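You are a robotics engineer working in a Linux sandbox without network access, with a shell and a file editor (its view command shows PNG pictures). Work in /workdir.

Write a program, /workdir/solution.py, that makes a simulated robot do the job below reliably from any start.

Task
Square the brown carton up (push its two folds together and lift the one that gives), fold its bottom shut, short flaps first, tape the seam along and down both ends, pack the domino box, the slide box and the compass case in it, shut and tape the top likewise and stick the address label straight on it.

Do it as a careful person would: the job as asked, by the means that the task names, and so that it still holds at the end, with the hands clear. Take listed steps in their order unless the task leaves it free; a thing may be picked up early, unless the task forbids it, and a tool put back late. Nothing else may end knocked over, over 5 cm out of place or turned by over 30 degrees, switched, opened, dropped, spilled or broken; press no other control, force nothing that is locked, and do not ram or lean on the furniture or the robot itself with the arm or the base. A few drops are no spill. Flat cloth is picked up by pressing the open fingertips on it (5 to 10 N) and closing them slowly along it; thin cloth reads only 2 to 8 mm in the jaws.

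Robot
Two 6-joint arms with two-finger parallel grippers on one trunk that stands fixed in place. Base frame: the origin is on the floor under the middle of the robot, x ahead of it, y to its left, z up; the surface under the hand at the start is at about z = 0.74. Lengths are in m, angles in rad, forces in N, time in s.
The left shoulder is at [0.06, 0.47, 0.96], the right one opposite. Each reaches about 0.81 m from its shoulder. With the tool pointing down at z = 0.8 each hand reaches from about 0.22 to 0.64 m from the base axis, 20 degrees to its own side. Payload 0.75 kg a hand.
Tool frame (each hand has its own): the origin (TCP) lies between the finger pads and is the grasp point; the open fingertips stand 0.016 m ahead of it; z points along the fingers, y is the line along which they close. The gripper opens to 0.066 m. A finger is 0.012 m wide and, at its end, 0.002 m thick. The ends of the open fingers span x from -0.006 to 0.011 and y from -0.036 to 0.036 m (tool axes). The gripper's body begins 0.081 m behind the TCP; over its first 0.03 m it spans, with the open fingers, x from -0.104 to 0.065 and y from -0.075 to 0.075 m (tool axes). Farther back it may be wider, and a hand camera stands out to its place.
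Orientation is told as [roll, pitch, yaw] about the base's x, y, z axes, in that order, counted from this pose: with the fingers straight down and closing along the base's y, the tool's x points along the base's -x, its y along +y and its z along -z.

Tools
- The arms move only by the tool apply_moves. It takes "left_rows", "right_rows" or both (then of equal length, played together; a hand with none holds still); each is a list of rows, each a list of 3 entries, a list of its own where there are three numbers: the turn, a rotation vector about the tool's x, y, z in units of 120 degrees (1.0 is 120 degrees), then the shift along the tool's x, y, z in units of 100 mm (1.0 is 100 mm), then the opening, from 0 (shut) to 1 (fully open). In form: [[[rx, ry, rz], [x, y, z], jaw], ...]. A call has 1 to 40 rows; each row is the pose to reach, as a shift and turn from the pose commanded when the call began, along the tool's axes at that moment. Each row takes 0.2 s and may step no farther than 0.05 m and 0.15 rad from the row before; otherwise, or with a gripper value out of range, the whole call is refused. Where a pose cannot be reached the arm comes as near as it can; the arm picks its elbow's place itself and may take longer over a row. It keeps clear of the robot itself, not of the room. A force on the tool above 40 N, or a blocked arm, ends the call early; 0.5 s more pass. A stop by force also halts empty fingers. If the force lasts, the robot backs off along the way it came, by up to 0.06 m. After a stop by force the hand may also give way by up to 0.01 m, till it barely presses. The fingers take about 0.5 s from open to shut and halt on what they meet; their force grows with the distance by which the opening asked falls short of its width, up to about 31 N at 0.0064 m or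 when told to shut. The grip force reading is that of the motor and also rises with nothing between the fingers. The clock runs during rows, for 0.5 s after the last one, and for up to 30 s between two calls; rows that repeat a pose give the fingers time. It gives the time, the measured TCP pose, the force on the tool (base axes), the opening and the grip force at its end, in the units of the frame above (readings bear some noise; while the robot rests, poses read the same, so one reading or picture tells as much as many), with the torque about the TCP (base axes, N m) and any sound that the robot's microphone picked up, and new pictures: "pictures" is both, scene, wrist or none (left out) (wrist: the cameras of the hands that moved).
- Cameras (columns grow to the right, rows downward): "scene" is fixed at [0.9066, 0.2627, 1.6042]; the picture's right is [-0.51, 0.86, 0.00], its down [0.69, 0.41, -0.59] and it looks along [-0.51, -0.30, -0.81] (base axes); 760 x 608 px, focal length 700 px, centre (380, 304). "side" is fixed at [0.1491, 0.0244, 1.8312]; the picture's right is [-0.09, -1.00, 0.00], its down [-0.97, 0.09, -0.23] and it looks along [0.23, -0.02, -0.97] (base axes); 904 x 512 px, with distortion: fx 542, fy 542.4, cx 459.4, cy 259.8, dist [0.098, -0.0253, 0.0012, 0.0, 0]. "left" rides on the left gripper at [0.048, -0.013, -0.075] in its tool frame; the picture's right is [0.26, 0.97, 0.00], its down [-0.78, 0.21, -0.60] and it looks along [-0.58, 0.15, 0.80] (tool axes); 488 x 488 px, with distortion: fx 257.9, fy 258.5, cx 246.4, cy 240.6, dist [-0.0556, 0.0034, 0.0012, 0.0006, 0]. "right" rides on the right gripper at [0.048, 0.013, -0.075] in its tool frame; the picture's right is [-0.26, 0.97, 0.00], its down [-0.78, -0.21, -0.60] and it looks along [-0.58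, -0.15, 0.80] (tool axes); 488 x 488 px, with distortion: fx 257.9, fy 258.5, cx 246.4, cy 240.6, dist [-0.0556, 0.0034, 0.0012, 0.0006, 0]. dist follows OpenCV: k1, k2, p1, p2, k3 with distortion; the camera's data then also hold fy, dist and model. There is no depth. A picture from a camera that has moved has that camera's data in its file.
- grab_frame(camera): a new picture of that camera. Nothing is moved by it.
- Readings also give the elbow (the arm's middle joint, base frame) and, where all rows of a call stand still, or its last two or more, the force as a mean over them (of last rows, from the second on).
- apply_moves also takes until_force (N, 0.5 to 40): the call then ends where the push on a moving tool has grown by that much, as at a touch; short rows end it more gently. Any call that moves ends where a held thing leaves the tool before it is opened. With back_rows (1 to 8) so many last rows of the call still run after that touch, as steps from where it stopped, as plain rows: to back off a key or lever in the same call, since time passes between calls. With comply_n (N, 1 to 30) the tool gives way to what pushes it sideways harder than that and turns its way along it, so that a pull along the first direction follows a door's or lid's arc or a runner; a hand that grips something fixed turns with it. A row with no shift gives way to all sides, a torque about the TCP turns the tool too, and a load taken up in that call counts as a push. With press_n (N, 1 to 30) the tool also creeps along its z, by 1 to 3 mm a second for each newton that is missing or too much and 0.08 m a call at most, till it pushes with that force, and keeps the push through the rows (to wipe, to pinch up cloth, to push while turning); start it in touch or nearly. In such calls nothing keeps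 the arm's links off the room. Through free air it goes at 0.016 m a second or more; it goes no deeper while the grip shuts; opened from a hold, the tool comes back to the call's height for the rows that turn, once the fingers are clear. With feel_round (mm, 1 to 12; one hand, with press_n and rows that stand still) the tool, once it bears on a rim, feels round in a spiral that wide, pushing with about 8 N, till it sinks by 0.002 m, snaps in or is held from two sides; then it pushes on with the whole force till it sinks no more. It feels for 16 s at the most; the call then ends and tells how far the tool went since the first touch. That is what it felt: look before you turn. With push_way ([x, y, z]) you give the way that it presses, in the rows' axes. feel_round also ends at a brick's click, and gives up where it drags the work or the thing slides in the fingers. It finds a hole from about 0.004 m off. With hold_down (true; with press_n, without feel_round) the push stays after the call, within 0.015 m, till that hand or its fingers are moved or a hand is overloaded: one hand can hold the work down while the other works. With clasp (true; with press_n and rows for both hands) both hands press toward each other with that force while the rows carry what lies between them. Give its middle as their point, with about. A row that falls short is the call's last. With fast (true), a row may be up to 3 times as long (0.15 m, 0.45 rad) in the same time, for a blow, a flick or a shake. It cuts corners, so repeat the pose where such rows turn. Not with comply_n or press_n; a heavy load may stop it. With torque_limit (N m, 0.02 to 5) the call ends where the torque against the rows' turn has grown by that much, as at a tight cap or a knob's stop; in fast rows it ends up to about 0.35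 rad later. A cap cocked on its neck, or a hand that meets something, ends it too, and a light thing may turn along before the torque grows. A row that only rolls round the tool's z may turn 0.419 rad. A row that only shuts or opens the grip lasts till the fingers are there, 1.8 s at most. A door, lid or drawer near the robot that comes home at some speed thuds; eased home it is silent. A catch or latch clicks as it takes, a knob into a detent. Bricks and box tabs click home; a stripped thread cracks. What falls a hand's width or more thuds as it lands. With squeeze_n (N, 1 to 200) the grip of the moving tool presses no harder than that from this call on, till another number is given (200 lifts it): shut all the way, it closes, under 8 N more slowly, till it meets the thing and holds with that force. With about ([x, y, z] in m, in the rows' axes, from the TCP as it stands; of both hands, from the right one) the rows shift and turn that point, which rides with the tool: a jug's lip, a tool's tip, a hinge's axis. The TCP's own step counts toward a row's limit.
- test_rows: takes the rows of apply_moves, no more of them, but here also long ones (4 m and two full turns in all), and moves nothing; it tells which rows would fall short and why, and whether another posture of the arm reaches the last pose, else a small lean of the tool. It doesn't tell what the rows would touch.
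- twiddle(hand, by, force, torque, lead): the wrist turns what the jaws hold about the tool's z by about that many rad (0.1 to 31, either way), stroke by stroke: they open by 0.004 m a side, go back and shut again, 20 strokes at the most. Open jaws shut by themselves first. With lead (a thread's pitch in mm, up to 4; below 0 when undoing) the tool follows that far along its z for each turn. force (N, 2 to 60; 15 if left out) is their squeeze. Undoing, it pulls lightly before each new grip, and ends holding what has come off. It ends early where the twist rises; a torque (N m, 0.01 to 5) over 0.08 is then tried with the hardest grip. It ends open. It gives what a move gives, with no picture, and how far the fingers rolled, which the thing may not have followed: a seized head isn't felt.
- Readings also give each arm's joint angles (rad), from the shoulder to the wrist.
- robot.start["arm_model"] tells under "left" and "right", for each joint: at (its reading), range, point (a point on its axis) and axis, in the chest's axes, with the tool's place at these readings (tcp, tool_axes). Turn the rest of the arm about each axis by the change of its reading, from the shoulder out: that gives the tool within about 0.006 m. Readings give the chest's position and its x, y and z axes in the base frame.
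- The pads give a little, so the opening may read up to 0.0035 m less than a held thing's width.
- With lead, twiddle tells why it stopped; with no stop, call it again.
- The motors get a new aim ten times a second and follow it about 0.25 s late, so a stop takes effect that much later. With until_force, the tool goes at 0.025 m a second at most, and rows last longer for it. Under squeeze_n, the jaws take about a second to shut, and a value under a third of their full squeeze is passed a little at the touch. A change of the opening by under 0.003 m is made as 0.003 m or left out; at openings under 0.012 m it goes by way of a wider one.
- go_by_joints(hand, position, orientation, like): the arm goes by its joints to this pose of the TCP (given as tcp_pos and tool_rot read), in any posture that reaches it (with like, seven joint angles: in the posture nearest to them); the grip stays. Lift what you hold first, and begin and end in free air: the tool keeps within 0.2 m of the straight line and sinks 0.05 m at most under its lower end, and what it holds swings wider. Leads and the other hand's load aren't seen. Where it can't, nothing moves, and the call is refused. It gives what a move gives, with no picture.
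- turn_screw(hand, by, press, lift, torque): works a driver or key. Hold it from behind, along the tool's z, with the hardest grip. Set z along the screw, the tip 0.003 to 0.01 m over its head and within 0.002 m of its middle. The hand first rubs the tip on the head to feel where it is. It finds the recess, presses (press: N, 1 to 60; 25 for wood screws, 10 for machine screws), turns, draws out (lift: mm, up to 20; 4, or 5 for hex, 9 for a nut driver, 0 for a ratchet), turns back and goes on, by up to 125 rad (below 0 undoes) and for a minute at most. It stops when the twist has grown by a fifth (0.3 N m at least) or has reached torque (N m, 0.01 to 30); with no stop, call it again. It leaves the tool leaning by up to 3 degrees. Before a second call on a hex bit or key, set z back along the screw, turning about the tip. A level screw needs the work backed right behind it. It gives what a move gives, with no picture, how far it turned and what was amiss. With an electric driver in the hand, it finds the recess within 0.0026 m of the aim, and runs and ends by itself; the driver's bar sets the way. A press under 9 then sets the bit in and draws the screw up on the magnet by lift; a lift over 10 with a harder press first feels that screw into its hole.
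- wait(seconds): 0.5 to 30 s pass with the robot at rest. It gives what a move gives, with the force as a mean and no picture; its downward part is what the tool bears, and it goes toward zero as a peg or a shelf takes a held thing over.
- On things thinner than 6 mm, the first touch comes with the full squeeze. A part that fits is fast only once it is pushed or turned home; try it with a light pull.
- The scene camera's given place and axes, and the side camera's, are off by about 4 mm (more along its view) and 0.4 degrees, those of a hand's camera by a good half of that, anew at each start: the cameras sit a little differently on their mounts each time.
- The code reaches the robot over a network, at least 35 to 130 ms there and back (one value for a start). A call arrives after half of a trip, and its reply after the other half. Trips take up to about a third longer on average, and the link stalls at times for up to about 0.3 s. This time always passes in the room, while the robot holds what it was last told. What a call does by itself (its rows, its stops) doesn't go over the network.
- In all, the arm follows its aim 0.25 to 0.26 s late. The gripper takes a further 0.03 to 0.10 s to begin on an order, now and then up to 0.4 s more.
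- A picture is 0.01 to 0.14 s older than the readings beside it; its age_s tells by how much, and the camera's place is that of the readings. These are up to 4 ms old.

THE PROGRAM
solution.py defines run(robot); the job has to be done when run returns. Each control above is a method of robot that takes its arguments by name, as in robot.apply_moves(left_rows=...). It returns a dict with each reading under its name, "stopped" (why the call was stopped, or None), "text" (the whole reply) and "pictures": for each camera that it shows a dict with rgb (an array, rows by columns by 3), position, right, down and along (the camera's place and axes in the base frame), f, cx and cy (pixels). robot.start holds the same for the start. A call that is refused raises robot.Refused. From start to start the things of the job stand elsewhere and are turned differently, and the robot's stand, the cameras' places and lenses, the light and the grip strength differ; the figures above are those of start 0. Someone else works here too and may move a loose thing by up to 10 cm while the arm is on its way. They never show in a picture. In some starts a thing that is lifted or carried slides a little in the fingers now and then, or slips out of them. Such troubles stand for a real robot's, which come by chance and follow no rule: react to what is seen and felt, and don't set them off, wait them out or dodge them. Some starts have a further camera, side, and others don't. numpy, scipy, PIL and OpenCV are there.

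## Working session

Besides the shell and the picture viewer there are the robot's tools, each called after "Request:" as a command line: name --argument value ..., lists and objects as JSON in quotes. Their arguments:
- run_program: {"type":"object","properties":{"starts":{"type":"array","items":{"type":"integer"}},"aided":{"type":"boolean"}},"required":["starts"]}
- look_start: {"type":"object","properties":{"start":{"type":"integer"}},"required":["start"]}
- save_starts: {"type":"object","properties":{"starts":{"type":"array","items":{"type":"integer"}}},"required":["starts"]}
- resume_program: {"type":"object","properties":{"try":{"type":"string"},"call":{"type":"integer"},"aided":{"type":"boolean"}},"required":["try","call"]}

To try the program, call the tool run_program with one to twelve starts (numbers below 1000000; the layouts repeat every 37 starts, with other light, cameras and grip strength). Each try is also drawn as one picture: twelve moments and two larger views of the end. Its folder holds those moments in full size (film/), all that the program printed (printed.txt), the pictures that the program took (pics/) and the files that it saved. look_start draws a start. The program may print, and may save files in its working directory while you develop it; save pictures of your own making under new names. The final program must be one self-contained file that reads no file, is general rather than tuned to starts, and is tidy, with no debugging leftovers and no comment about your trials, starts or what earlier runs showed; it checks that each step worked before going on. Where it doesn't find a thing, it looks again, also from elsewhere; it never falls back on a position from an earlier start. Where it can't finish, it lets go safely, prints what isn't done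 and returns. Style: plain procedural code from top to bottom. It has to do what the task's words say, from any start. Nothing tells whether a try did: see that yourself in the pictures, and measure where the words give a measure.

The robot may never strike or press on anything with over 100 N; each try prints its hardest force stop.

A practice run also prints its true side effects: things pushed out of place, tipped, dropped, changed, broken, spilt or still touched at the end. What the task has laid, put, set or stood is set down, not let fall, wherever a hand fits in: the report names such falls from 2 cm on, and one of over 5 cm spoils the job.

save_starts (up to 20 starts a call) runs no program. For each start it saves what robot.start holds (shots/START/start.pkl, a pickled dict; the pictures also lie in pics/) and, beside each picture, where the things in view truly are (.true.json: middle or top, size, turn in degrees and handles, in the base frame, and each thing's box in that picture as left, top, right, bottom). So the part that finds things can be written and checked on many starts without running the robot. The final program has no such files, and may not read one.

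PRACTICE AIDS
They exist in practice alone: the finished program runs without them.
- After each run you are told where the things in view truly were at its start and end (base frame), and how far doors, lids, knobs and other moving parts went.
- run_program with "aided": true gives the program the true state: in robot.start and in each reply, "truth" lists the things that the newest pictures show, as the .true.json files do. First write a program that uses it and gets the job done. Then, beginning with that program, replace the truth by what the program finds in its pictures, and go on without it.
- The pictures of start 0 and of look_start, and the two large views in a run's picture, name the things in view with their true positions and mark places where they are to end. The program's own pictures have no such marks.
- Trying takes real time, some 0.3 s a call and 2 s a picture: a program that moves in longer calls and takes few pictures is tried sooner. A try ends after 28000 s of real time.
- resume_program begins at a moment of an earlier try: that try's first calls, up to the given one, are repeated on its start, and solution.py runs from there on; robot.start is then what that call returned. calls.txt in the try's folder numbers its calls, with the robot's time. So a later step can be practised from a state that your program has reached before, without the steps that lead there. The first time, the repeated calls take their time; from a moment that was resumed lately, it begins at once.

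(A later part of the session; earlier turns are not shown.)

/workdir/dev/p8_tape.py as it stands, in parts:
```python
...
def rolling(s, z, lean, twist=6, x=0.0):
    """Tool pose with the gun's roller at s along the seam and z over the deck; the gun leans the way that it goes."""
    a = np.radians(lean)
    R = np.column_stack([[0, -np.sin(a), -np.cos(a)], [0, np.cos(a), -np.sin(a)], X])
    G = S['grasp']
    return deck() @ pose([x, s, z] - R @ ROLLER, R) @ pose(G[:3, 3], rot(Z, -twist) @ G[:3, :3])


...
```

```bash
cd /workdir/dev; cat p7_fold.py p9_job.py
```

```text
# --------------------------------------------------- setting the carton up

def at_folds(F, spread, angle, slid=0.0, raised=0.0):
    """Both tools at the folds of the carton that lay flat at F, slid along itself and opened by an angle (degrees)."""
    a, u = np.radians(angle), F[:3, 0]

    def finger(x, z, lean, y):
        R = frame(-Z * np.cos(np.radians(lean)) + u * np.sin(np.radians(lean)), -u)
        return pose(apply(F, [x + slid - FOLD, 0, z]) - R @ [0.002, -y, 0.016], R)

    share = min(1, angle / 60)
    return (finger(-spread - CARD * np.sin(a), 0.003, max(24, angle - 48), 0.002),
            finger(spread + LENGTH + BREADTH * np.cos(a) + CARD * np.sin(a),
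                   max(0.007 + raised, 0.002 + BREADTH * np.sin(a) - 0.008 * share), -9 - 9 * share, 0.033))


def slide_of(F):
    """How far the carton is pushed along itself while it opens, to stay in the right arm's reach."""
    return max(0.03, F[1, 3] + 0.085)


def hold_wall(wall, roll, along, depth=0.084, skew=0):
    """Tool pose that pinches a wall, by way of the open flap at the end to which its y points."""
    return wall @ tip([along, HEIGHT / 2 + FLAP - depth, 0], rot(Z, skew * np.sign(along)) @ frame(-Y, roll * Z))


def plan_standing():
    """The best way for the right hand to take the open carton by its upper wall and stand it bottom up."""
    square = np.r_[np.pi / 2, S['shape'][1:]]
    before = plates(S['carton'], S['shape'])
    wall = 0 if before[0, 2, 3] > before[2, 2, 3] else 2
    before, after = before[wall], plates(np.eye(4), square)[wall]
    hanging = before @ inv(after)
    goal = min((on_table(planar(*STAND, yaw), 0, square) for yaw in (ALONG, -ALONG)), key=lambda T: gap(T, hanging)[1])
    way = [on_table(between(hanging, goal, t), 0.025, square) for t in np.linspace(0, 1, int(gap(hanging, goal)[1] / 0.25) + 3)]
    paths = [[hold_wall(before, roll, along, depth, skew) for depth, skew in ((-0.015, -15), (0.04, -8), (0.084, 0))]
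             + [hold_wall(T @ after, roll, along) for T in way + [goal]]
             + [hold_wall(goal @ after, roll, along, depth, skew) for depth, skew in ((0.04, -8), (-0.012, -18))]
             for roll in (1, -1) for along in np.array([0.04, 0.06, 0.075]) * -np.sign(before[1, 0])]
    return paths, goal


def push(rows=4, **forces):
    """Change the forces with which the hands press."""
    return move(forces=forces, rows=rows)


def slide_flat():
    """Drag the flat carton to its site, under the fingertips of both hands."""
    goal = S['flat site']

    def prepare():
        start, paths = flat_place(), []
        for hand in HANDS:
            holds_ = [tip([SIGN[hand] * x, 0, 0], rot(Z, swing_) @ frame(rot(Y, SIGN[hand] * lean) @ -Z, roll * Y))
                      for x, lean, swing_ in ((0.12, 0, 0), (0.12, 12, 0), (0.15, 12, 0), (0.155, 20, -30 * SIGN[hand])) for roll in (1, -1)]
            options = [[shifted(F @ H, z * Z) for F, z in ((start, 0.05), (start, 0.007), (goal, 0.007), (goal, 0.05))] for H in holds_]
            paths.append(enter(hand, options, obstacles(['table', 'carton']), 1))
        return paths

    for _ in range(4):
        distance, angle = gap(flat_place(), goal)
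        if distance < 0.007 and angle < 0.04:
            return
        paths = meet_carton(prepare, np.zeros(9))
        move(*(path[1] for path in paths), step=0.01)
        push(left=-6 * Z, right=-6 * Z)
        ends = [goal @ inv(flat_place()) @ path[1] for path in paths]
        push(3, **{hand: min(2.5, 150 * gap(path[1], end)[0]) * unit(end[:3, 3] - path[1][:3, 3]) - 6 * Z
                   for hand, path, end in zip(HANDS, paths, ends)})
        move(*ends, step=0.007)
        move(*(shifted(end, 0.06 * Z) for end in ends), forces={hand: np.zeros(3) for hand in HANDS}, step=0.012)
        note_carton(goal @ inv(flat_place()) @ S['carton'])
        if see_carton(np.zeros(9)) < 0.45:
            find_carton(np.zeros(9))
    raise Failed('the flat carton does not slide')


def opened(F, slid, angle):
    """Pose and shape of the carton that lay flat at F."""
    a = np.radians(angle)
    return lying(*apply(F, [slid + BREADTH / 2 * (np.cos(a) - 1), 0, 0])[:2], yaw_of(F), a), np.r_[a, np.zeros(8)]


def square_up():
    """Push the two folds together, lift the right one, and bend the corners past square so that they stay."""
    for _ in range(4):
        angle = 0 if S['shape'][0] < 0.15 else np.degrees(S['shape'][0])
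        if angle > 62:
            return
        if angle == 0:
            slide_flat()

        def laid():
            return flat_place() @ pose([BREADTH / 2 * (1 - np.cos(S['shape'][0])), 0, 0])

        def prepare():
            poses = at_folds(laid(), 0.009, angle)
            return [enter(hand, [[shifted(T, 0.06 * Z), T]], obstacles(['table', 'carton']), jaw, 0.008)
                    for hand, T, jaw in zip(HANDS, poses, (0, 1))]

        left, right = (path[1] for path in meet_carton(prepare, np.r_[2 * (angle > 0), np.zeros(8)]))
        F = laid()
        u, slide = F[:3, 0], slide_of(F)
        move(shifted(left, 0.017 * Z), shifted(right, 0.018 * Z), step=0.015)
        settle(0.001, left=shifted(left, 0.017 * Z), right=shifted(right, 0.018 * Z))
        move(left, right, step=0.006)
        settle(0.0007, left=left, right=right)
        for force, raised in ((3, 0), (14, 0), (14, 0.012)) if angle == 0 else ((2, 0),):
            move(*at_folds(F, 0, angle, 0, raised), step=0.004, rows=5, forces={'left': force * u, 'right': -force * u})
            peek()  # DEV
        for low, high, force in ((7, 15, 8), (15, 40, 3), (40, 65, 2), (65, 90, 1)):
            if high > angle:
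                way = [at_folds(F, 0, a, slide * np.clip((a - max(15, angle)) / (80 - max(15, angle)), 0, 1))
                       for a in np.linspace(max(low, angle), high, 5)[1:]]
                move(*map(list, zip(*way)), step=0.008, forces={'left': force * u, 'right': -force * u})
                peek()  # DEV
        move(left=shifted(aimed('left'), 0.02 * Z - 0.025 * u), forces={'left': np.zeros(3)}, step=0.01)
        move(left=shifted(aimed('left'), 0.14 * Z - 0.06 * u))
        top, last = aimed('right'), 90
        for a, force in ((110, 12), (131, 5), (110, 3), (92, 0)):
            move(right=[shifted(top, BREADTH * (np.cos(b) * u + (np.sin(b) - 1) * Z)) for b in np.radians(np.linspace(last, a, 5)[1:])],
                 step=0.008, forces={'right': -force * Z - u})
            last = a
            peek()  # DEV
        move(right=shifted(aimed('right'), 0.015 * u + 0.04 * Z), step=0.01, forces={'right': np.zeros(3)})
        note_carton(*opened(F, slide, 76))
        find_carton((12,) + (2,) * 8, [opened(F, slide / 2, a) for a in (2, 30, 55, 100)])
    raise Failed('the carton does not stay open')


def stand_up():
    """Stand the open carton on the edges of its top flaps."""
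    for _ in range(3):
        if S['carton'][2, 2] > 0.9:
            return
        park('left')
        (path,) = meet_carton(lambda: [enter('right', plan_standing()[0], obstacles(['carton']), 0.5, 0.012)])
        fallen, goal = (S['carton'], S['shape']), plan_standing()[1]
        move(right=path[1:3], step=0.012)
        settle(right=path[2])
        grip(right=0)
        if move(right=path[3], step=0.01) and move(right=path[4:-3], step=0.015, angle=0.06):
            move(right=path[-3], step=0.005)
        peek()  # DEV
        grip(right=0.4)
        move(right=path[-2:], step=0.012)
        note_carton(goal)
        find_carton((8,) + (4,) * 8, [fallen])
    raise Failed('the carton does not stand')


# ------------------------------------------------------ shutting the flaps

def own_side(hand):
    """The deck, turned so that its y points to the hand's end and its x to the long flap that this hand folds."""
    return deck() @ pose(R=rot(Z, 90 + 90 * SIGN[hand]))


def on_short(hand, roll, angle, lean, radius=0.048, x=0.0):
    """Fingertips on the outside of the short flap at the hand's end, side by side across the carton."""
    a, R = np.radians(angle), frame(rot(X, -lean) @ -Z, roll * X)
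    normal = np.array([0, np.cos(a), np.sin(a)])
    point = np.array([x, (LENGTH + CARD) / 2 - radius * np.sin(a), radius * np.cos(a) - 1.5 * CARD])
    return own_side(hand) @ tip(point + normal * (CARD / 2 + 0.0055 * abs(normal @ R[:, 0])), R)


def on_long(hand, roll, angle):
    """Closed fingertips on the outside of the hand's long flap."""
    a, R = np.radians(angle), rot(Z, np.interp(angle, [0, 50], [-15, 0])) @ frame(rot(X, -48) @ -Z, roll * X)
    point = [(BREADTH + CARD) / 2 - 0.056 * np.sin(a) + 0.005 * np.cos(a), 0.02, 0.056 * np.cos(a) + 0.006 * np.sin(a) - CARD / 2]
    return own_side(hand) @ tip(point, R)


def forked(roll, angle, radius=-0.002, back=0.0):
    """The right hand's fingers either side of the near flap; the inner one keeps the short flap down."""
    R = frame(rot(X, -40) @ -Z, roll * X)
    hinge = own_side('right') @ pose([(BREADTH + CARD) / 2, 0, -CARD / 2], rot(Y, -angle))
    return hinge @ tip(np.array([0, 0.078, radius]) - back * R[:, 2], R)


def fold_first_flap():
    """Hold the near wall with the left hand, and square the corners by folding in the right short flap."""
    def prepare():
        wall = deck() @ pose([-(BREADTH + CARD) / 2, 0, -(HEIGHT + CARD) / 2], np.column_stack([Y, Z, X]))
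        wall[:3, 3] = plates(S['carton'], S['shape'])[upper_flaps()[0] % 4, :3, 3]
        paths = [[hold_wall(wall, roll, 0.05, depth) for depth in (-0.015, 0.04, 0.084)] for roll in (1, -1)]
        return [enter('left', paths, obstacles(['carton']), 0.5, 0.012)]

    (pinch,) = meet_carton(prepare)
    near, _, right, _ = upper_flaps()
    move(left=pinch[1:], step=0.012)
    settle(left=pinch[2])
    grip(left=0)
    shape = np.r_[np.pi / 2, S['shape'][1:]]
    square = plates(S['carton'], S['shape'])[near % 4] @ inv(plates(np.eye(4), shape)[near % 4])
    goal = planar(*SITE, min((ALONG, -ALONG), key=lambda yaw: abs(wrap(yaw - yaw_of(square)))), square[2, 3])
    change = goal @ inv(planar(*square[:2, 3], yaw_of(square), square[2, 3]))
    move(left=[shifted(pinch[2], 0.004 * Z), shifted(change @ pinch[2], 0.004 * Z), change @ pinch[2]], step=0.008, angle=0.05)
    note_carton(change @ square, shape)
    peek()  # DEV
    paths = [[on_short('right', roll, a, 40, 0.055, 0.028) for a in (-38, -10, 5, 25)]
             + [on_short('right', roll, a, 44, 0.043) for a in (45, 70, 90, 110, 120)] for roll in (1, -1)]
    path = enter('right', paths, around(right, right % 4), 1, 0.012, 14)
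    move(right=path[1:4], step=0.005)
    peek()  # DEV
    move(right=path[4], jaws={'right': 0.3}, step=0.006)
    move(right=path[5:], step=0.006)
    peek()  # DEV
    call('wait', seconds=8)
    move(right=path[-2:3:-1] + [shifted(path[4], 0.04 * Z - 0.02 * deck()[:3, 1])], step=0.012)
    set_flaps([right], [75])
    grip(left=0.5)
    move(left=change @ pinch[0], step=0.02)
    peek()  # DEV


def fold_other_flaps():
    """Fold in the left short flap, then both long flaps over the short ones, and crease them."""
    near, far, right, left = upper_flaps()

    def prepare():
        forks = [[forked(roll, 0, 0.06)] + [forked(roll, a) for a in (0, 18, 36, 54, 20)] + [forked(roll, 20, back=0.1)] for roll in (1, -1)]
        shorts = [[on_short('left', roll, a, 48, 0.05, 0.02) for a in (-28, 0, 20, 45, 70, 90, 108)] for roll in (1, -1)]
        return [enter('left', shorts, around(left, left % 4), 0, 0.012, 14), enter('right', forks, obstacles(['carton']), 0.4, 0.008)]

    short, fork = meet_carton(prepare, (3,) + (8,) * 8)
    move(right=fork[1], step=0.01)
    grip(right=0)
    move(left=short[1:], step=0.006)
    peek()  # DEV
    move(right=fork[2:5], step=0.006, angle=0.05)
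    peek()  # DEV
    move(left=[short[-2], shifted(short[-2], 0.06 * Z + 0.06 * deck()[:3, 1])], step=0.012)
    set_flaps([near, right, left], [50, 90, 90])
    see_carton((2,) + (6,) * 8)
    path = enter('left', [[on_long('left', roll, a) for a in (-24, 0, 20, 40, 60, 75, 90)] for roll in (1, -1)], around(far, far % 4), 0, 0.008, 14)
    move(left=path[1:4], step=0.006)
    peek()  # DEV
    move(left=path[4:], step=0.006)
    push(3, left=-10 * Z)
    peek()  # DEV
    move(right=fork[5], step=0.006, angle=0.05)
    grip(right=0.35)
    move(right=fork[6], step=0.01)
    set_flaps([near, far], [25, 90])
    see_carton((2,) + (6,) * 8)
    path = enter('right', [[on_long('right', roll, a) for a in (0, 20, 40, 60, 75, 90)] for roll in (1, -1)], around(near, near % 4), 0, 0.008, 14)
    move(right=path[1:], step=0.006)
    push(3, right=-10 * Z)
    peek()  # DEV
    call('wait', seconds=30)
    move(*(shifted(aimed(hand), 0.07 * Z - 0.03 * SIGN[hand] * Y) for hand in HANDS), forces={hand: np.zeros(3) for hand in HANDS}, step=0.01)
    set_flaps([near, far], [53, 53])


def shut_flaps():
    glance()
    clear_zone(site_zone())
    fold_first_flap()
    fold_other_flaps()
    find_carton((2,) + (10,) * 8)
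    angles = np.degrees(S['shape'][upper_flaps() - 3])
    check(np.all(angles > [35, 35, 70, 70]), 'the flaps are not folded in')


# ---------------------------------------------------- packing and labelling

def pack_box(name):
    across, along, foot, tilt = STOWAGE[name]
    hand, G = take_box(name, lambda T: plan_packing(name, T))

    def stowed():
        T = deck() @ pose([across, along, 0], rot(X, tilt))
        T[2, 3] = foot + BOXES[name][0][2]
        return T @ box_grasp(name, 0.043 - across, 28)

    def prepare():
        T = stowed()
        return [enter(hand, [[shifted(T, (0.95 - foot) * Z), T]], obstacles(['carton']), None, 0.015)]

    ((above, T),) = meet_carton(prepare, (1,) + (4,) * 8)
    settle(**{hand: above})
    fit_held(name, hand, G, look(hand))
    unload(hand)
    for height in (0.08, 0.03, 0):
        move(**{hand: shifted(T, height * Z)}, step=0.012)
        settle(**{hand: shifted(T, height * Z)}, tries=1)
    peek(name)  # DEV
    grip(**{hand: 1})
    move(**{hand: above}, step=0.02)
    peek(name)  # DEV


def pack():
    for name in STOWAGE:
        glance()
        clear_zone(site_zone())
        park(HANDS[hand_for(S['place'][name][:3, 3]) == 'left'])
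        pack_box(name)
    park()


def pinching(F, x, z, pitch, roll):
    """Tool pose that holds the label by its front end; F has its x along the label."""
    return F @ tip([x, 0, z], frame(rot(Y, pitch) @ X, roll * Z))


def stick_label():
    """Pull the label off its feeder, lay it beside the seam and along it, and press it on."""
    def spot():
        return deck() @ pose([0.038, 0, 0.002], rot(Z, -90))

    def plan(T):
        F, blocks = T @ pose(R=rot(Z, 90)), obstacles(['label'])
        paths = [[pinching(F, x, z, 25, roll) for x, z in ((-0.08, 0), (-0.034, 0), (-0.05, 0.003), (-0.08, 0.01), (-0.12, 0.03), (-0.12, 0.08))]
                 for roll in (1, -1)]
        return choose('left', paths, blocks, 0.3)

    park('right')
    path = approach('left', 'label', plan, 0.3)
    roll = np.sign(path[0][2, 1])
    settle(left=path[0])
    move(left=path[1], step=0.006)
    settle(0.001, left=path[1])
    grip(left=0, rest=5)
    move(left=path[2:5], step=0.004)
    move(left=path[5], step=0.015)
    keep('label', pack_views(look(*fixed_cameras(), 'left')))  # DEV
    del S['place']['label']
    S['load']['left'] = np.array([[0.035 * -roll * 0, roll * 0.3 * z, z, 0.033] for z in (0.04, 0.065)])

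    def prepare():
        arc = [pinching(spot(), LABEL[1] - 0.081 * np.cos(a), 0.081 * np.sin(a), pitch, roll)
               for a, pitch in zip(np.radians([43, 30, 20, 11]), (35, 33, 31, 30))]
        return [enter('left', [[shifted(arc[0], 0.035 * Z), shifted(arc[0], 0.008 * Z)] + arc], obstacles(['carton']), None)]

    (path,) = meet_carton(prepare, (1,) + (1,) * 8)
    unload('left')
    move(left=path[1], step=0.01)
    settle(0.001, left=path[1])
    move(left=path[2:], step=0.004)
    P = spot()
    dab = enter('right', [[P @ tip([0.036, 0, z], frame(rot(X, lean) @ -Z, roll * X)) for z in (0.03, 0)]
                          for lean in (20, 35) for roll in (1, -1)], obstacles(['carton']), 0)[1]
    move(right=dab, step=0.006)
    push(right=-6 * Z)
    grip(left=0.1)
    move(left=shifted(aimed('left'), 0.002 * Z - 0.02 * P[:3, 0]), step=0.003)
    move(left=shifted(aimed('left'), 0.04 * Z - 0.03 * P[:3, 0]), step=0.006)
    park('left')
    for x, y in [(x, y) for x in (-0.011, -0.061) for y in (0, 0.022, -0.022)]:
        T = shifted(dab, P[:3, :3] @ [x, y, -0.001])
        move(right=[shifted(aimed('right'), 0.012 * Z), shifted(T, 0.012 * Z)], jaws={'right': 0.42}, forces={'right': np.zeros(3)}, step=0.012)
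        move(right=T, forces={'right': -6 * Z}, rows=4)
    move(right=shifted(aimed('right'), 0.05 * Z), forces={'right': np.zeros(3)}, step=0.01)
    find_carton((1,) + (1,) * 8)
    peek('label')  # DEV


def tidy_up():
    """Put the tape gun back where it was at first."""
    if 'home' in S:
        home = S['home']
        zone = np.vstack([thing_balls('tape gun', between(S['place']['tape gun'], home, t), 0.012) for t in (0.5, 1)])
        shift = next(d for d in np.arange(0, 0.2, 0.01) if cdist([SITE + [0, d]], zone[:, :2]).min() > 0.165)
        if shift > 0:
            turn_carton(SITE + [0, shift], TURNED)
        shift_gun(home)
    park()


# ----------------------------------------------------------------- the job

STEPS = [('finding the carton', learn_arms), ('finding the other things', find_things), ('making room', make_room),
         ('squaring the carton', square_up), ('standing it up', stand_up), ('folding its bottom', shut_flaps),
         ('turning it', turn_for_taping), ('taping its bottom', tape_seam), ('turning it over', turn_over), ('packing', pack),
         ('folding its top', shut_flaps), ('turning it again', turn_for_taping), ('taping its top', tape_seam),
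         ('labelling', stick_label), ('putting the tape gun back', tidy_up)]
```

```bash
cd /workdir/dev; cat dev_rt.py build.py /tmp/dry2.py; grep -n "def gun_at" -A14 h1.py old/*.py | head -40
```

```text
# ---- DEV runtime
import sys, pickle, base64, time, traceback
np.set_printoptions(precision=4, suppress=True, linewidth=220)
def log(*a, **k):
    with open('log.txt', 'a') as f: print(*a, file=f, **k)
def after_call(name, r):
    S['n'] = S.get('n', 0) + 1
    if name != 'grab_frame': LINK.pop('truth', None)
    if r.get('truth') is not None: LINK.setdefault('truth', {}).update({t['name']: t for t in r['truth']})
    if name == 'grab_frame': return
    s = '#%d t=%.0f' % (S['n'], r['time_s'])
    for h in HANDS:
        if h in S['aim'] and LINK.get('was' + h) is not S['aim'][h]:
            LINK['was' + h] = S['aim'][h]
            M, C = tool(h), aimed(h)
            LINK.setdefault('raw', []).append((h, joints(h), S['cmd'][h], r[h + '_wrist_force'], r[h + '_ft_torque'], S['aim'][h]))
            s += ' | %s %s e%s r%s F%s w%.1f' % (h[0], np.round(M[:3, 3], 3), np.round((M[:3, 3] - C[:3, 3]) * 1000).astype(int), np.round(np.degrees(rotvec(M[:3, :3] @ C[:3, :3].T)), 1), np.round(r[h + '_wrist_force']).astype(int), r[h + '_width'] * 1000)
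    if r['stopped']: s += ' STOP ' + str(r['stopped'])[:110]
    extra = [l for l in r['text'].split('\n') if not l.startswith(('stops so far', 'stopped in', 'left_', 'right_', 'chest', 'time_s', 'left joints', 'right joints'))]
    for l in extra:
        if l.startswith('heard'): LINK.setdefault('heard', []).append(l[7:])
    if LINK.get('quiet') == 2: extra = [l for l in extra if not l.startswith('heard')]
    if not LINK.get('quiet') or r['stopped'] or extra: log(' '.join(s.split()), *extra)
def mark(name):
    log('== MARK', name, S.get('n', 0))
    S['last'] = {k: v for k, v in LINK['last'].items() if k not in ('pictures', 'truth')}
    pickle.dump(S, open('mark_%s.pkl' % name, 'wb'))
def show(*names):
    T = LINK.get('truth', {})
    now = lambda n: '%.0f' % T['brown carton ' + n]['now'] if 'brown carton ' + n in T else '?'
    for n, t in T.items():
        if any(k in n for k in names) and 'now' not in t and 'centre' in t and n != 'brown carton': log('     T', n, t['centre'], 'yaw', t['yaw'], 'tilt', t['tilt'], t['foot_top_z'])
    if 'carton' in names and T:
        t = T.get('brown carton')
        log('     C', *([t['centre'], 'yaw', t['yaw'], 'tilt', t['tilt']] if t else []), 'corner', now('left wall'), now('right wall'), *[e + ' ' + ','.join(now('%s %s flap' % (w, e)) for w in ('front', 'right', 'back', 'left')) for e in ('bottom', 'top')])
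def peek(*names, cam='side'):
    v = look(cam); show('carton', *names); return v[0]
def keep(name, x):
    LINK['kept'] = LINK.get('kept', 0) + 1
    pickle.dump(x, open('keep_%03d_%s.pkl' % (S.get('n', 0), name), 'wb'))
def true_carton():
    """carton frame from the truth: front wall's middle, and flap pivots"""
    T = LINK.get('truth', {}); g = lambda n: T.get('brown carton ' + n)
    out = {}
    for k, n in enumerate(['front', 'right', 'back', 'left']):
        for e, (end, off) in enumerate((('bottom', 4), ('top', 8))):
            t = g('%s %s flap' % (n, end))
            if t: out[off + k] = (np.array(t['centre']), t['now'])
    return out
def report_carton(views, T, shape, spread, counts):
    P = plates(T, shape); tr = true_carton(); e = ''
    if tr:
        C = np.array([c for c, a in tr.values()]) + off()
        E = min((np.array([P[k - k % 4 + (k + r) % 4][:3, 3] for k in tr]) - C for r in (0, 2)), key=lambda E: np.abs(E).sum()) * 1000
        e = 'err %s dev %s' % (np.round(E.mean(0)).astype(int), np.round(np.abs(E - E.mean(0)).max(0)).astype(int))
    log('  FIT', np.round(T[:3, 3], 3), 'yaw %.0f' % np.degrees(yaw_of(T)), ','.join('%.0f' % a for a in np.degrees(shape)), '%.2f' % (counts[:, 0].sum() / (counts[:, 1].sum() + 20)), ' '.join('%d/%d' % tuple(c) for c in counts), e)
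def heard():
    h = LINK.pop('heard', []); return ','.join(h)
TRUE_NAME = {'tape gun': 'blue tape gun', 'label': 'address label'}
def report_thing(name, views, place, spread, counts):
    t = LINK.get('truth', {}).get(TRUE_NAME.get(name, name)); e = ''
    if t: e = 'err %s %.1f' % (np.round((place[:2] - t['centre'][:2] - off()[:2]) * 1000, 1), (np.degrees(place[2]) - t['yaw'] + 90) % 180 - 90 if name in BOXES else (np.degrees(place[2]) - t['yaw'] + 180) % 360 - 180)
    log('  THING %-12s' % name, np.round(place[:2], 3), '%.0f' % np.degrees(wrap(place[2])), e, 'spread', np.round(spread[:2] * 1000, 1), ' '.join('%d/%d' % tuple(c) for c in counts))
def off(): return S.get('off', np.zeros(3))
def note_offset(place):
    t = LINK.get('truth', {}).get('brown carton')
    if t:
        S['off'] = np.r_[apply(planar(*place), [-0.075, 0, 0])[:2] - t['centre'][:2], 0]; log('OFF', S['off'] * 1000, 'yaw', round(np.degrees(place[2]) - t['yaw'], 1))
def pack_views(views): return dict(views=[{k: (x.astype(np.float16) if k == 'rgb' else x) for k, x in v.items() if k != 'soft'} for v in views], truth=LINK.get('truth'), S={k: x for k, x in S.items() if k != 'last'})
def true_pose(name):
    t = LINK.get('truth', {}).get(TRUE_NAME.get(name, name))
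    return t
def report_held(name, hand, G, views, spread, counts):
    t = true_pose(name); e = ''; T = tool(hand) @ inv(G)
    if t:
        e = 'err(tool) %s' % np.round(tool(hand)[:3, :3].T @ (T[:3, 3] - t['centre'] - off()) * 1000, 1)
        if 'handles' in t:
            v = tool(hand)[:3, :3].T @ (np.array(t['centre']) - t['handles'][0]); e += ' true lam %.1f' % np.degrees(np.arctan2(v[2], v[0]))
    log('  HELD', name, np.round(G[:3, 3] * 1000, 1), 'lam %.1f' % np.degrees(np.arctan2(G[0, 2], abs(G[0, 0]))), e, 'spread', np.round(spread[[0, 2, 4]] * [1000, 1000, 57], 1), ' '.join('%d/%d' % tuple(c) for c in counts))
    keep('held', dict(pack_views(views), G=G, name=name, hand=hand, T=tool(hand)))
def watch_gun(what, *cams):
    look('scene', *cams); t = true_pose('tape gun'); G = S['grasp']; T = tool('right') @ inv(G); e = ''
    if t:
        c, h = apply(inv(T), t['centre'] + off()), apply(inv(T), t['handles'][0] + off())
        v = c - h; yaw = np.arctan2(v[1], v[0]) - np.arctan2(0.017, 0.093); pit = np.arctan2(-v[2], np.hypot(v[0], v[1]))
        e = 'true %s twist %.1f pitch %.1f' % (np.round(apply(inv(deck()) @ T @ pose(c, turn([0, 0, yaw]) @ turn([0, pit, 0])), ROLLER) * 1000), np.degrees(yaw), np.degrees(pit))
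    log('     %-8s kin' % what, np.round(apply(inv(deck()) @ T, ROLLER) * 1000), e, heard())
def dev_run(robot, first, last, resume=None, without=()):
    import zlib
    LINK.update(quiet=2, without=without)
    try:
        if resume:
            S.update(pickle.loads(zlib.decompress(base64.b64decode(resume)))); LINK.update(robot=robot, last=robot.start)
            if 'left_tcp_pos' not in robot.start: LINK['last'] = S['last']
        else: begin(robot)
        if 'experiment' in globals(): return experiment(robot)
        for k in range(first, last + 1):
            t0 = time.time(); STEPS[k][1](); h = heard()
            log('STEP', k, STEPS[k][0], 'done t=%.0f' % LINK['last']['time_s'], 'real %.0f' % (time.time() - t0), h[:80]); mark(str(k + 1))
    except Exception as e:
        log('FAIL', traceback.format_exc()[-700:]); print('FAIL', repr(e)[:200])
        try: look(*fixed_cameras(), *HANDS); show('carton')
        except Exception: pass
"""build.py LAST [RUN FIRST] [x=EXP.py] [noside]: solution.py from the parts; runs steps FIRST..LAST"""
import sys, glob, base64, pickle, zlib
d='/workdir/dev/'; a=sys.argv[1:]
exp=[x[2:] for x in a if x.startswith('x=')]; without=('side',) if 'noside' in a else (); a=[x for x in a if not x.startswith('x=') and x!='noside']
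src=''.join(open(f).read() for f in sorted(glob.glob(d+'p[0-9]*.py')))+open(d+'dev_rt.py').read()+''.join(open(d+x).read() for x in exp)
blob=None; first=0
if len(a)>1:
    run=glob.glob('/workdir/runs/%s_*'%a[1])[0]; first=int(a[2]) if a[2].isdigit() else 0
    raw=open(run+'/mark_%s.pkl'%a[2],'rb').read(); blob=base64.b64encode(zlib.compress(raw)).decode()
    print('resume',run.split('/')[-1],'call',pickle.loads(raw)['n'])
src+='\n\ndef run(robot):\n    dev_run(robot, %d, %s, %r, %r)\n'%(first,a[0],blob,without)
compile(src,'s','exec'); open('/workdir/solution.py','w').write(src)
exec(open('/workdir/dev/sim.py').read())
def layout(s):
    T={}
    for k in starts():
        if k%37==s:
            for n,t in things(k).items(): T.setdefault(n,t)
    return T
def flat_of(T):
    if 'brown carton' in T: c=T['brown carton']; a=np.radians(c['yaw']); p=np.array(c['centre'][:2])
    else:
        c=T['brown carton front top flap']; a=np.arctan2(c['axis'][1],c['axis'][0]); p=np.array(c['pivot'][:2])-0.048*np.array([-np.sin(a),np.cos(a)])
    return np.r_[p+0.075*np.array([np.cos(a),np.sin(a)]),a]
def P_(t): return planar(*t['centre'][:2],np.radians(t['yaw']),t['centre'][2])
def see_carton(*a,**k): return 1
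def look(*a): return [None]
def glance(): pass
def peek(*a,**k): pass
def watch_gun(*a): pass
def pack_views(v): pass
def sharpen(*a): return None
def fit_held(n,h,G,v): return G
def holds(*a): return True
def find_thing(name,views,regions):
    T=S['place'].get(name, S.get('rest'))
    if name=='tape gun': T=pose([*regions[0][0],T[2,3]],T[:3,:3])
    note_thing(name,T); return T
LINES=[]
def log(*a,**k): LINES.append(' '.join(map(str,a)))
S0=pickle.dumps(S)
for s in map(int,sys.argv[2:]):
    S.clear(); S.update(pickle.loads(S0)); r=fake_at('009','cal'); S['place']={}; LINK['quiet']=2; LINES.clear(); T=layout(s); t0=time.time()
    for h in HANDS: S['force'].setdefault(h,np.zeros(3))
    S['things']={'board':([pose([0.74, 0, 0.84], rot(Y, 30))], [np.array([0.07, 0.4, 0.2])])}
    T.setdefault('blue tape gun',{'centre':[0.45,T['compass case']['centre'][1]+0.15,0.769],'yaw':10})
    for n in KINDS: note_thing(n,P_(T[TRUE_NAME.get(n,n)]))
    note_carton(lying(*flat_of(T),FLAT[0]),FLAT)
    feet = np.vstack([block_corners(*S['things'][name]).reshape(-1, 3)[:, :2] for name in S['place']]); lo=feet.min(0)-0.01; hi=feet.max(0)+0.06
    S['table']=ConvexHull([[0.25,lo[1]],[0.25,hi[1]],[0.8,hi[1]],[0.8,lo[1]]]).equations
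    try:
        for k in range(2,15): STEPS[k][1](); LINES.append('STEP %d'%k)
        res='ok'
    except Failed as e: res='step %d %s'%(k,traceback.format_exc()[-330:] if sys.argv[1]=='v' else e)
    low=[l.split()[1][0]+'-'+l.split()[2]+':'+l.split()[3] for l in LINES if l.startswith('  enter') and float(l.split()[3])<0.1]
    print(s,res,'t=%.0f'%r.t,'cpu %.0f'%(time.time()-t0),*low)
    if sys.argv[1]=='v': print(' | '.join(' '.join(l.split()) for l in LINES).replace('enter ',''))
h1.py:101:def gun_at(p,t,lean):
h1.py-102-    a=np.radians(lean); x=-Z*np.cos(a)-t*np.sin(a); z=np.cross(x,-t*np.cos(a)+Z*np.sin(a)); R=np.column_stack([x,np.cross(z,x),z]); return pose(p-R@ROLLER,R)
h1.py-103-def gunlog(G):
h1.py-104-    t=LINK.get('truth',{}).get('blue tape gun')
h1.py-105-    if t:
h1.py-106-        off=np.array([-0.004,0.0015,0]); T=tool('right')@inv(G)
h1.py-107-        log('     gun: centre',np.round(apply(inv(T),t['centre']+off)*1000),'handle',np.round(apply(inv(T),t['handles'][0]+off)*1000),'roller(kin)',np.round(apply(inv(deck())@T,ROLLER)*1000))
h1.py-108-    for n,t in LINK.get('truth',{}).items():
h1.py-109-        if 'tape' in n and 'gun' not in n: log('    ',t)
h1.py-110-G33=inv(pose([0,0,-0.038],rot(Y,33.7)))@pose([-0.058,-0.017,-0.008],DOWN)
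h1.py-111-def hold_flaps(y, z=0.0, lean=40, roll=1):
h1.py-112-    return deck() @ tip([0, y, z + 0.003], frame(rot(X, -lean) @ -Z, roll * X))
h1.py-113-def felt(hand):
h1.py-114-    """force at S['point'] that explains the joints' lag"""
h1.py-115-    q = joints(hand); c = nearest(hand, S['cmd'][hand], q, NOMINAL)
--
old/h1.py:101:def gun_at(p,t,lean):
old/h1.py-102-    a=np.radians(lean); x=-Z*np.cos(a)-t*np.sin(a); z=np.cross(x,-t*np.cos(a)+Z*np.sin(a)); R=np.column_stack([x,np.cross(z,x),z]); return pose(p-R@ROLLER,R)
old/h1.py-103-def gunlog(G):
old/h1.py-104-    t=LINK.get('truth',{}).get('blue tape gun')
old/h1.py-105-    if t:
old/h1.py-106-        off=np.array([-0.004,0.0015,0]); T=tool('right')@inv(G)
old/h1.py-107-        log('     gun: centre',np.round(apply(inv(T),t['centre']+off)*1000),'handle',np.round(apply(inv(T),t['handles'][0]+off)*1000),'roller(kin)',np.round(apply(inv(deck())@T,ROLLER)*1000))
old/h1.py-108-    for n,t in LINK.get('truth',{}).items():
old/h1.py-109-        if 'tape' in n and 'gun' not in n: log('    ',t)
old/h1.py-110-G33=inv(pose([0,0,-0.038],rot(Y,33.7)))@pose([-0.058,-0.017,-0.008],DOWN)
old/h1.py-111-def hold_flaps(y, z=0.0, lean=40, roll=1):
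old/h1.py-112-    return deck() @ tip([0, y, z + 0.003], frame(rot(X, -lean) @ -Z, roll * X))
old/h1.py-113-def felt(hand):
old/h1.py-114-    """force at S['point'] that explains the joints' lag"""
old/h1.py-115-    q = joints(hand); c = nearest(hand, S['cmd'][hand], q, NOMINAL)
--
old/t7.py:6:def gun_at(p,t,lean):
old/t7.py-7-    # t travel direction, lean forward from upright
old/t7.py-8-    a=np.radians(lean); x=-Z*np.cos(a)-t*np.sin(a); z=np.cross(x,-t*np.cos(a)+Z*np.sin(a)); R=np.column_stack([x,np.cross(z,x),z]); return pose(p-R@ROLLER,R)
old/t7.py-9-for lean in (45,):
old/t7.py-10-  for flip in (0,1):
old/t7.py-11-    G=grip_pose(lean,flip)
old/t7.py-12-    print('lean',lean,'flip',flip)
old/t7.py-13-    for g in ((0.454,-0.304,10),(0.4,-0.14,-8),(0.51,-0.2,29),(0.427,-0.365,11)):
```

```bash
cd /workdir/dev; sed -i 's/\[0, np.cos(a), -np.sin(a)\], X\])/[0, -np.cos(a), np.sin(a)], -X])/' p8_tape.py; ls -t old | head -20; cat sim.py | head -60; python3 build.py 14; time python3 /tmp/dry2.py n 9
```

```text
h1.py
p5_carton.py
p4_start.py
p3_plan.py
p2_see.py
p1_base.py
x37.py
x36.py
x35.py
x34.py
x33.py
x32.py
x31.py
x30.py
x29.py
x28.py
x27.py
x26.py
x25.py
x24.py
"""dry run: a kinematic stand-in for the robot"""
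exec(open('/workdir/dev/off.py').read())
class Fake:
    def __init__(s, start):
        s.start=start; s.t=0; s.q={h:np.delete(start[h+'_joint angles'],2) for h in HANDS}; s.cmd={h:read_pose(h,start) for h in HANDS}; s.jaw={h:1 for h in HANDS}
    def reply(s):
        r={'time_s':s.t,'stopped':None,'text':'','pictures':s.start['pictures']}
        for h in HANDS:
            q=s.q[h]+sag(h,s.q[h]); T=fk(h,q,NOMINAL)
            r.update({h+'_joint angles':np.insert(q,2,0),h+'_tcp_pos':T[:3,3],h+'_tool_rot':Rotation.from_matrix(T[:3,:3]@DOWN).as_euler('xyz'),h+'_width':0.066*s.jaw[h],h+'_wrist_force':np.zeros(3),h+'_mean force':np.zeros(3),h+'_gripper_force':0,h+'_ft_torque':np.zeros(3)})
        return r
    def go_by_joints(s,hand,position,orientation,like):
        T=pose(position,Rotation.from_euler('xyz',orientation).as_matrix()@DOWN); s.cmd[hand]=T; s.q[hand]=nearest(hand,T,np.delete(like,2),NOMINAL); s.t+=0.7; return s.reply()
    def apply_moves(s,**k):
        for h in HANDS:
            if h+'_rows' in k:
                B=P=s.cmd[h]
                for r,p,j in k[h+'_rows']:
                    T=B@pose(np.array(p)/10,turn(np.array(r)*np.radians(120))); d,a=gap(P,T); P=T
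                    assert d<=0.05 and a<=0.15,(d,a)
                    q=nearest(h,T,s.q[h],NOMINAL)
                    if q is None: print('unreachable row',h)
                    else: s.q[h]=q
                    s.jaw[h]=j
                s.cmd[h]=P; n=len(k[h+'_rows'])
        s.t+=0.2*n+0.5; return s.reply()
    def wait(s,seconds): s.t+=seconds; return s.reply()
    def grab_frame(s,camera): return {'pictures':s.start['pictures']}
def fake(st): return Fake(pickle.load(open(f'/workdir/shots/{st}/start.pkl','rb')))
def fake_at(run,name):
    S.update(pickle.load(open(glob.glob(f'/workdir/runs/{run}*/mark_{name}.pkl')[0],'rb')))
    st=pickle.load(open('/workdir/shots/0/start.pkl','rb')); st.update(S['last']); r=Fake(st); r.cmd=dict(S['cmd']); r.jaw=dict(S['jaw']); LINK.update(robot=r,last=st); return r

9 ok t=841 cpu 11 l-fold_other_flaps:-0.06 r-lay_tape:-1.26 l-turn_over:0.02 l-fold_other_flaps:-0.05 r-lay_tape:-0.87
real	0m11.381s
user	0m11.255s
sys	0m0.121s
```

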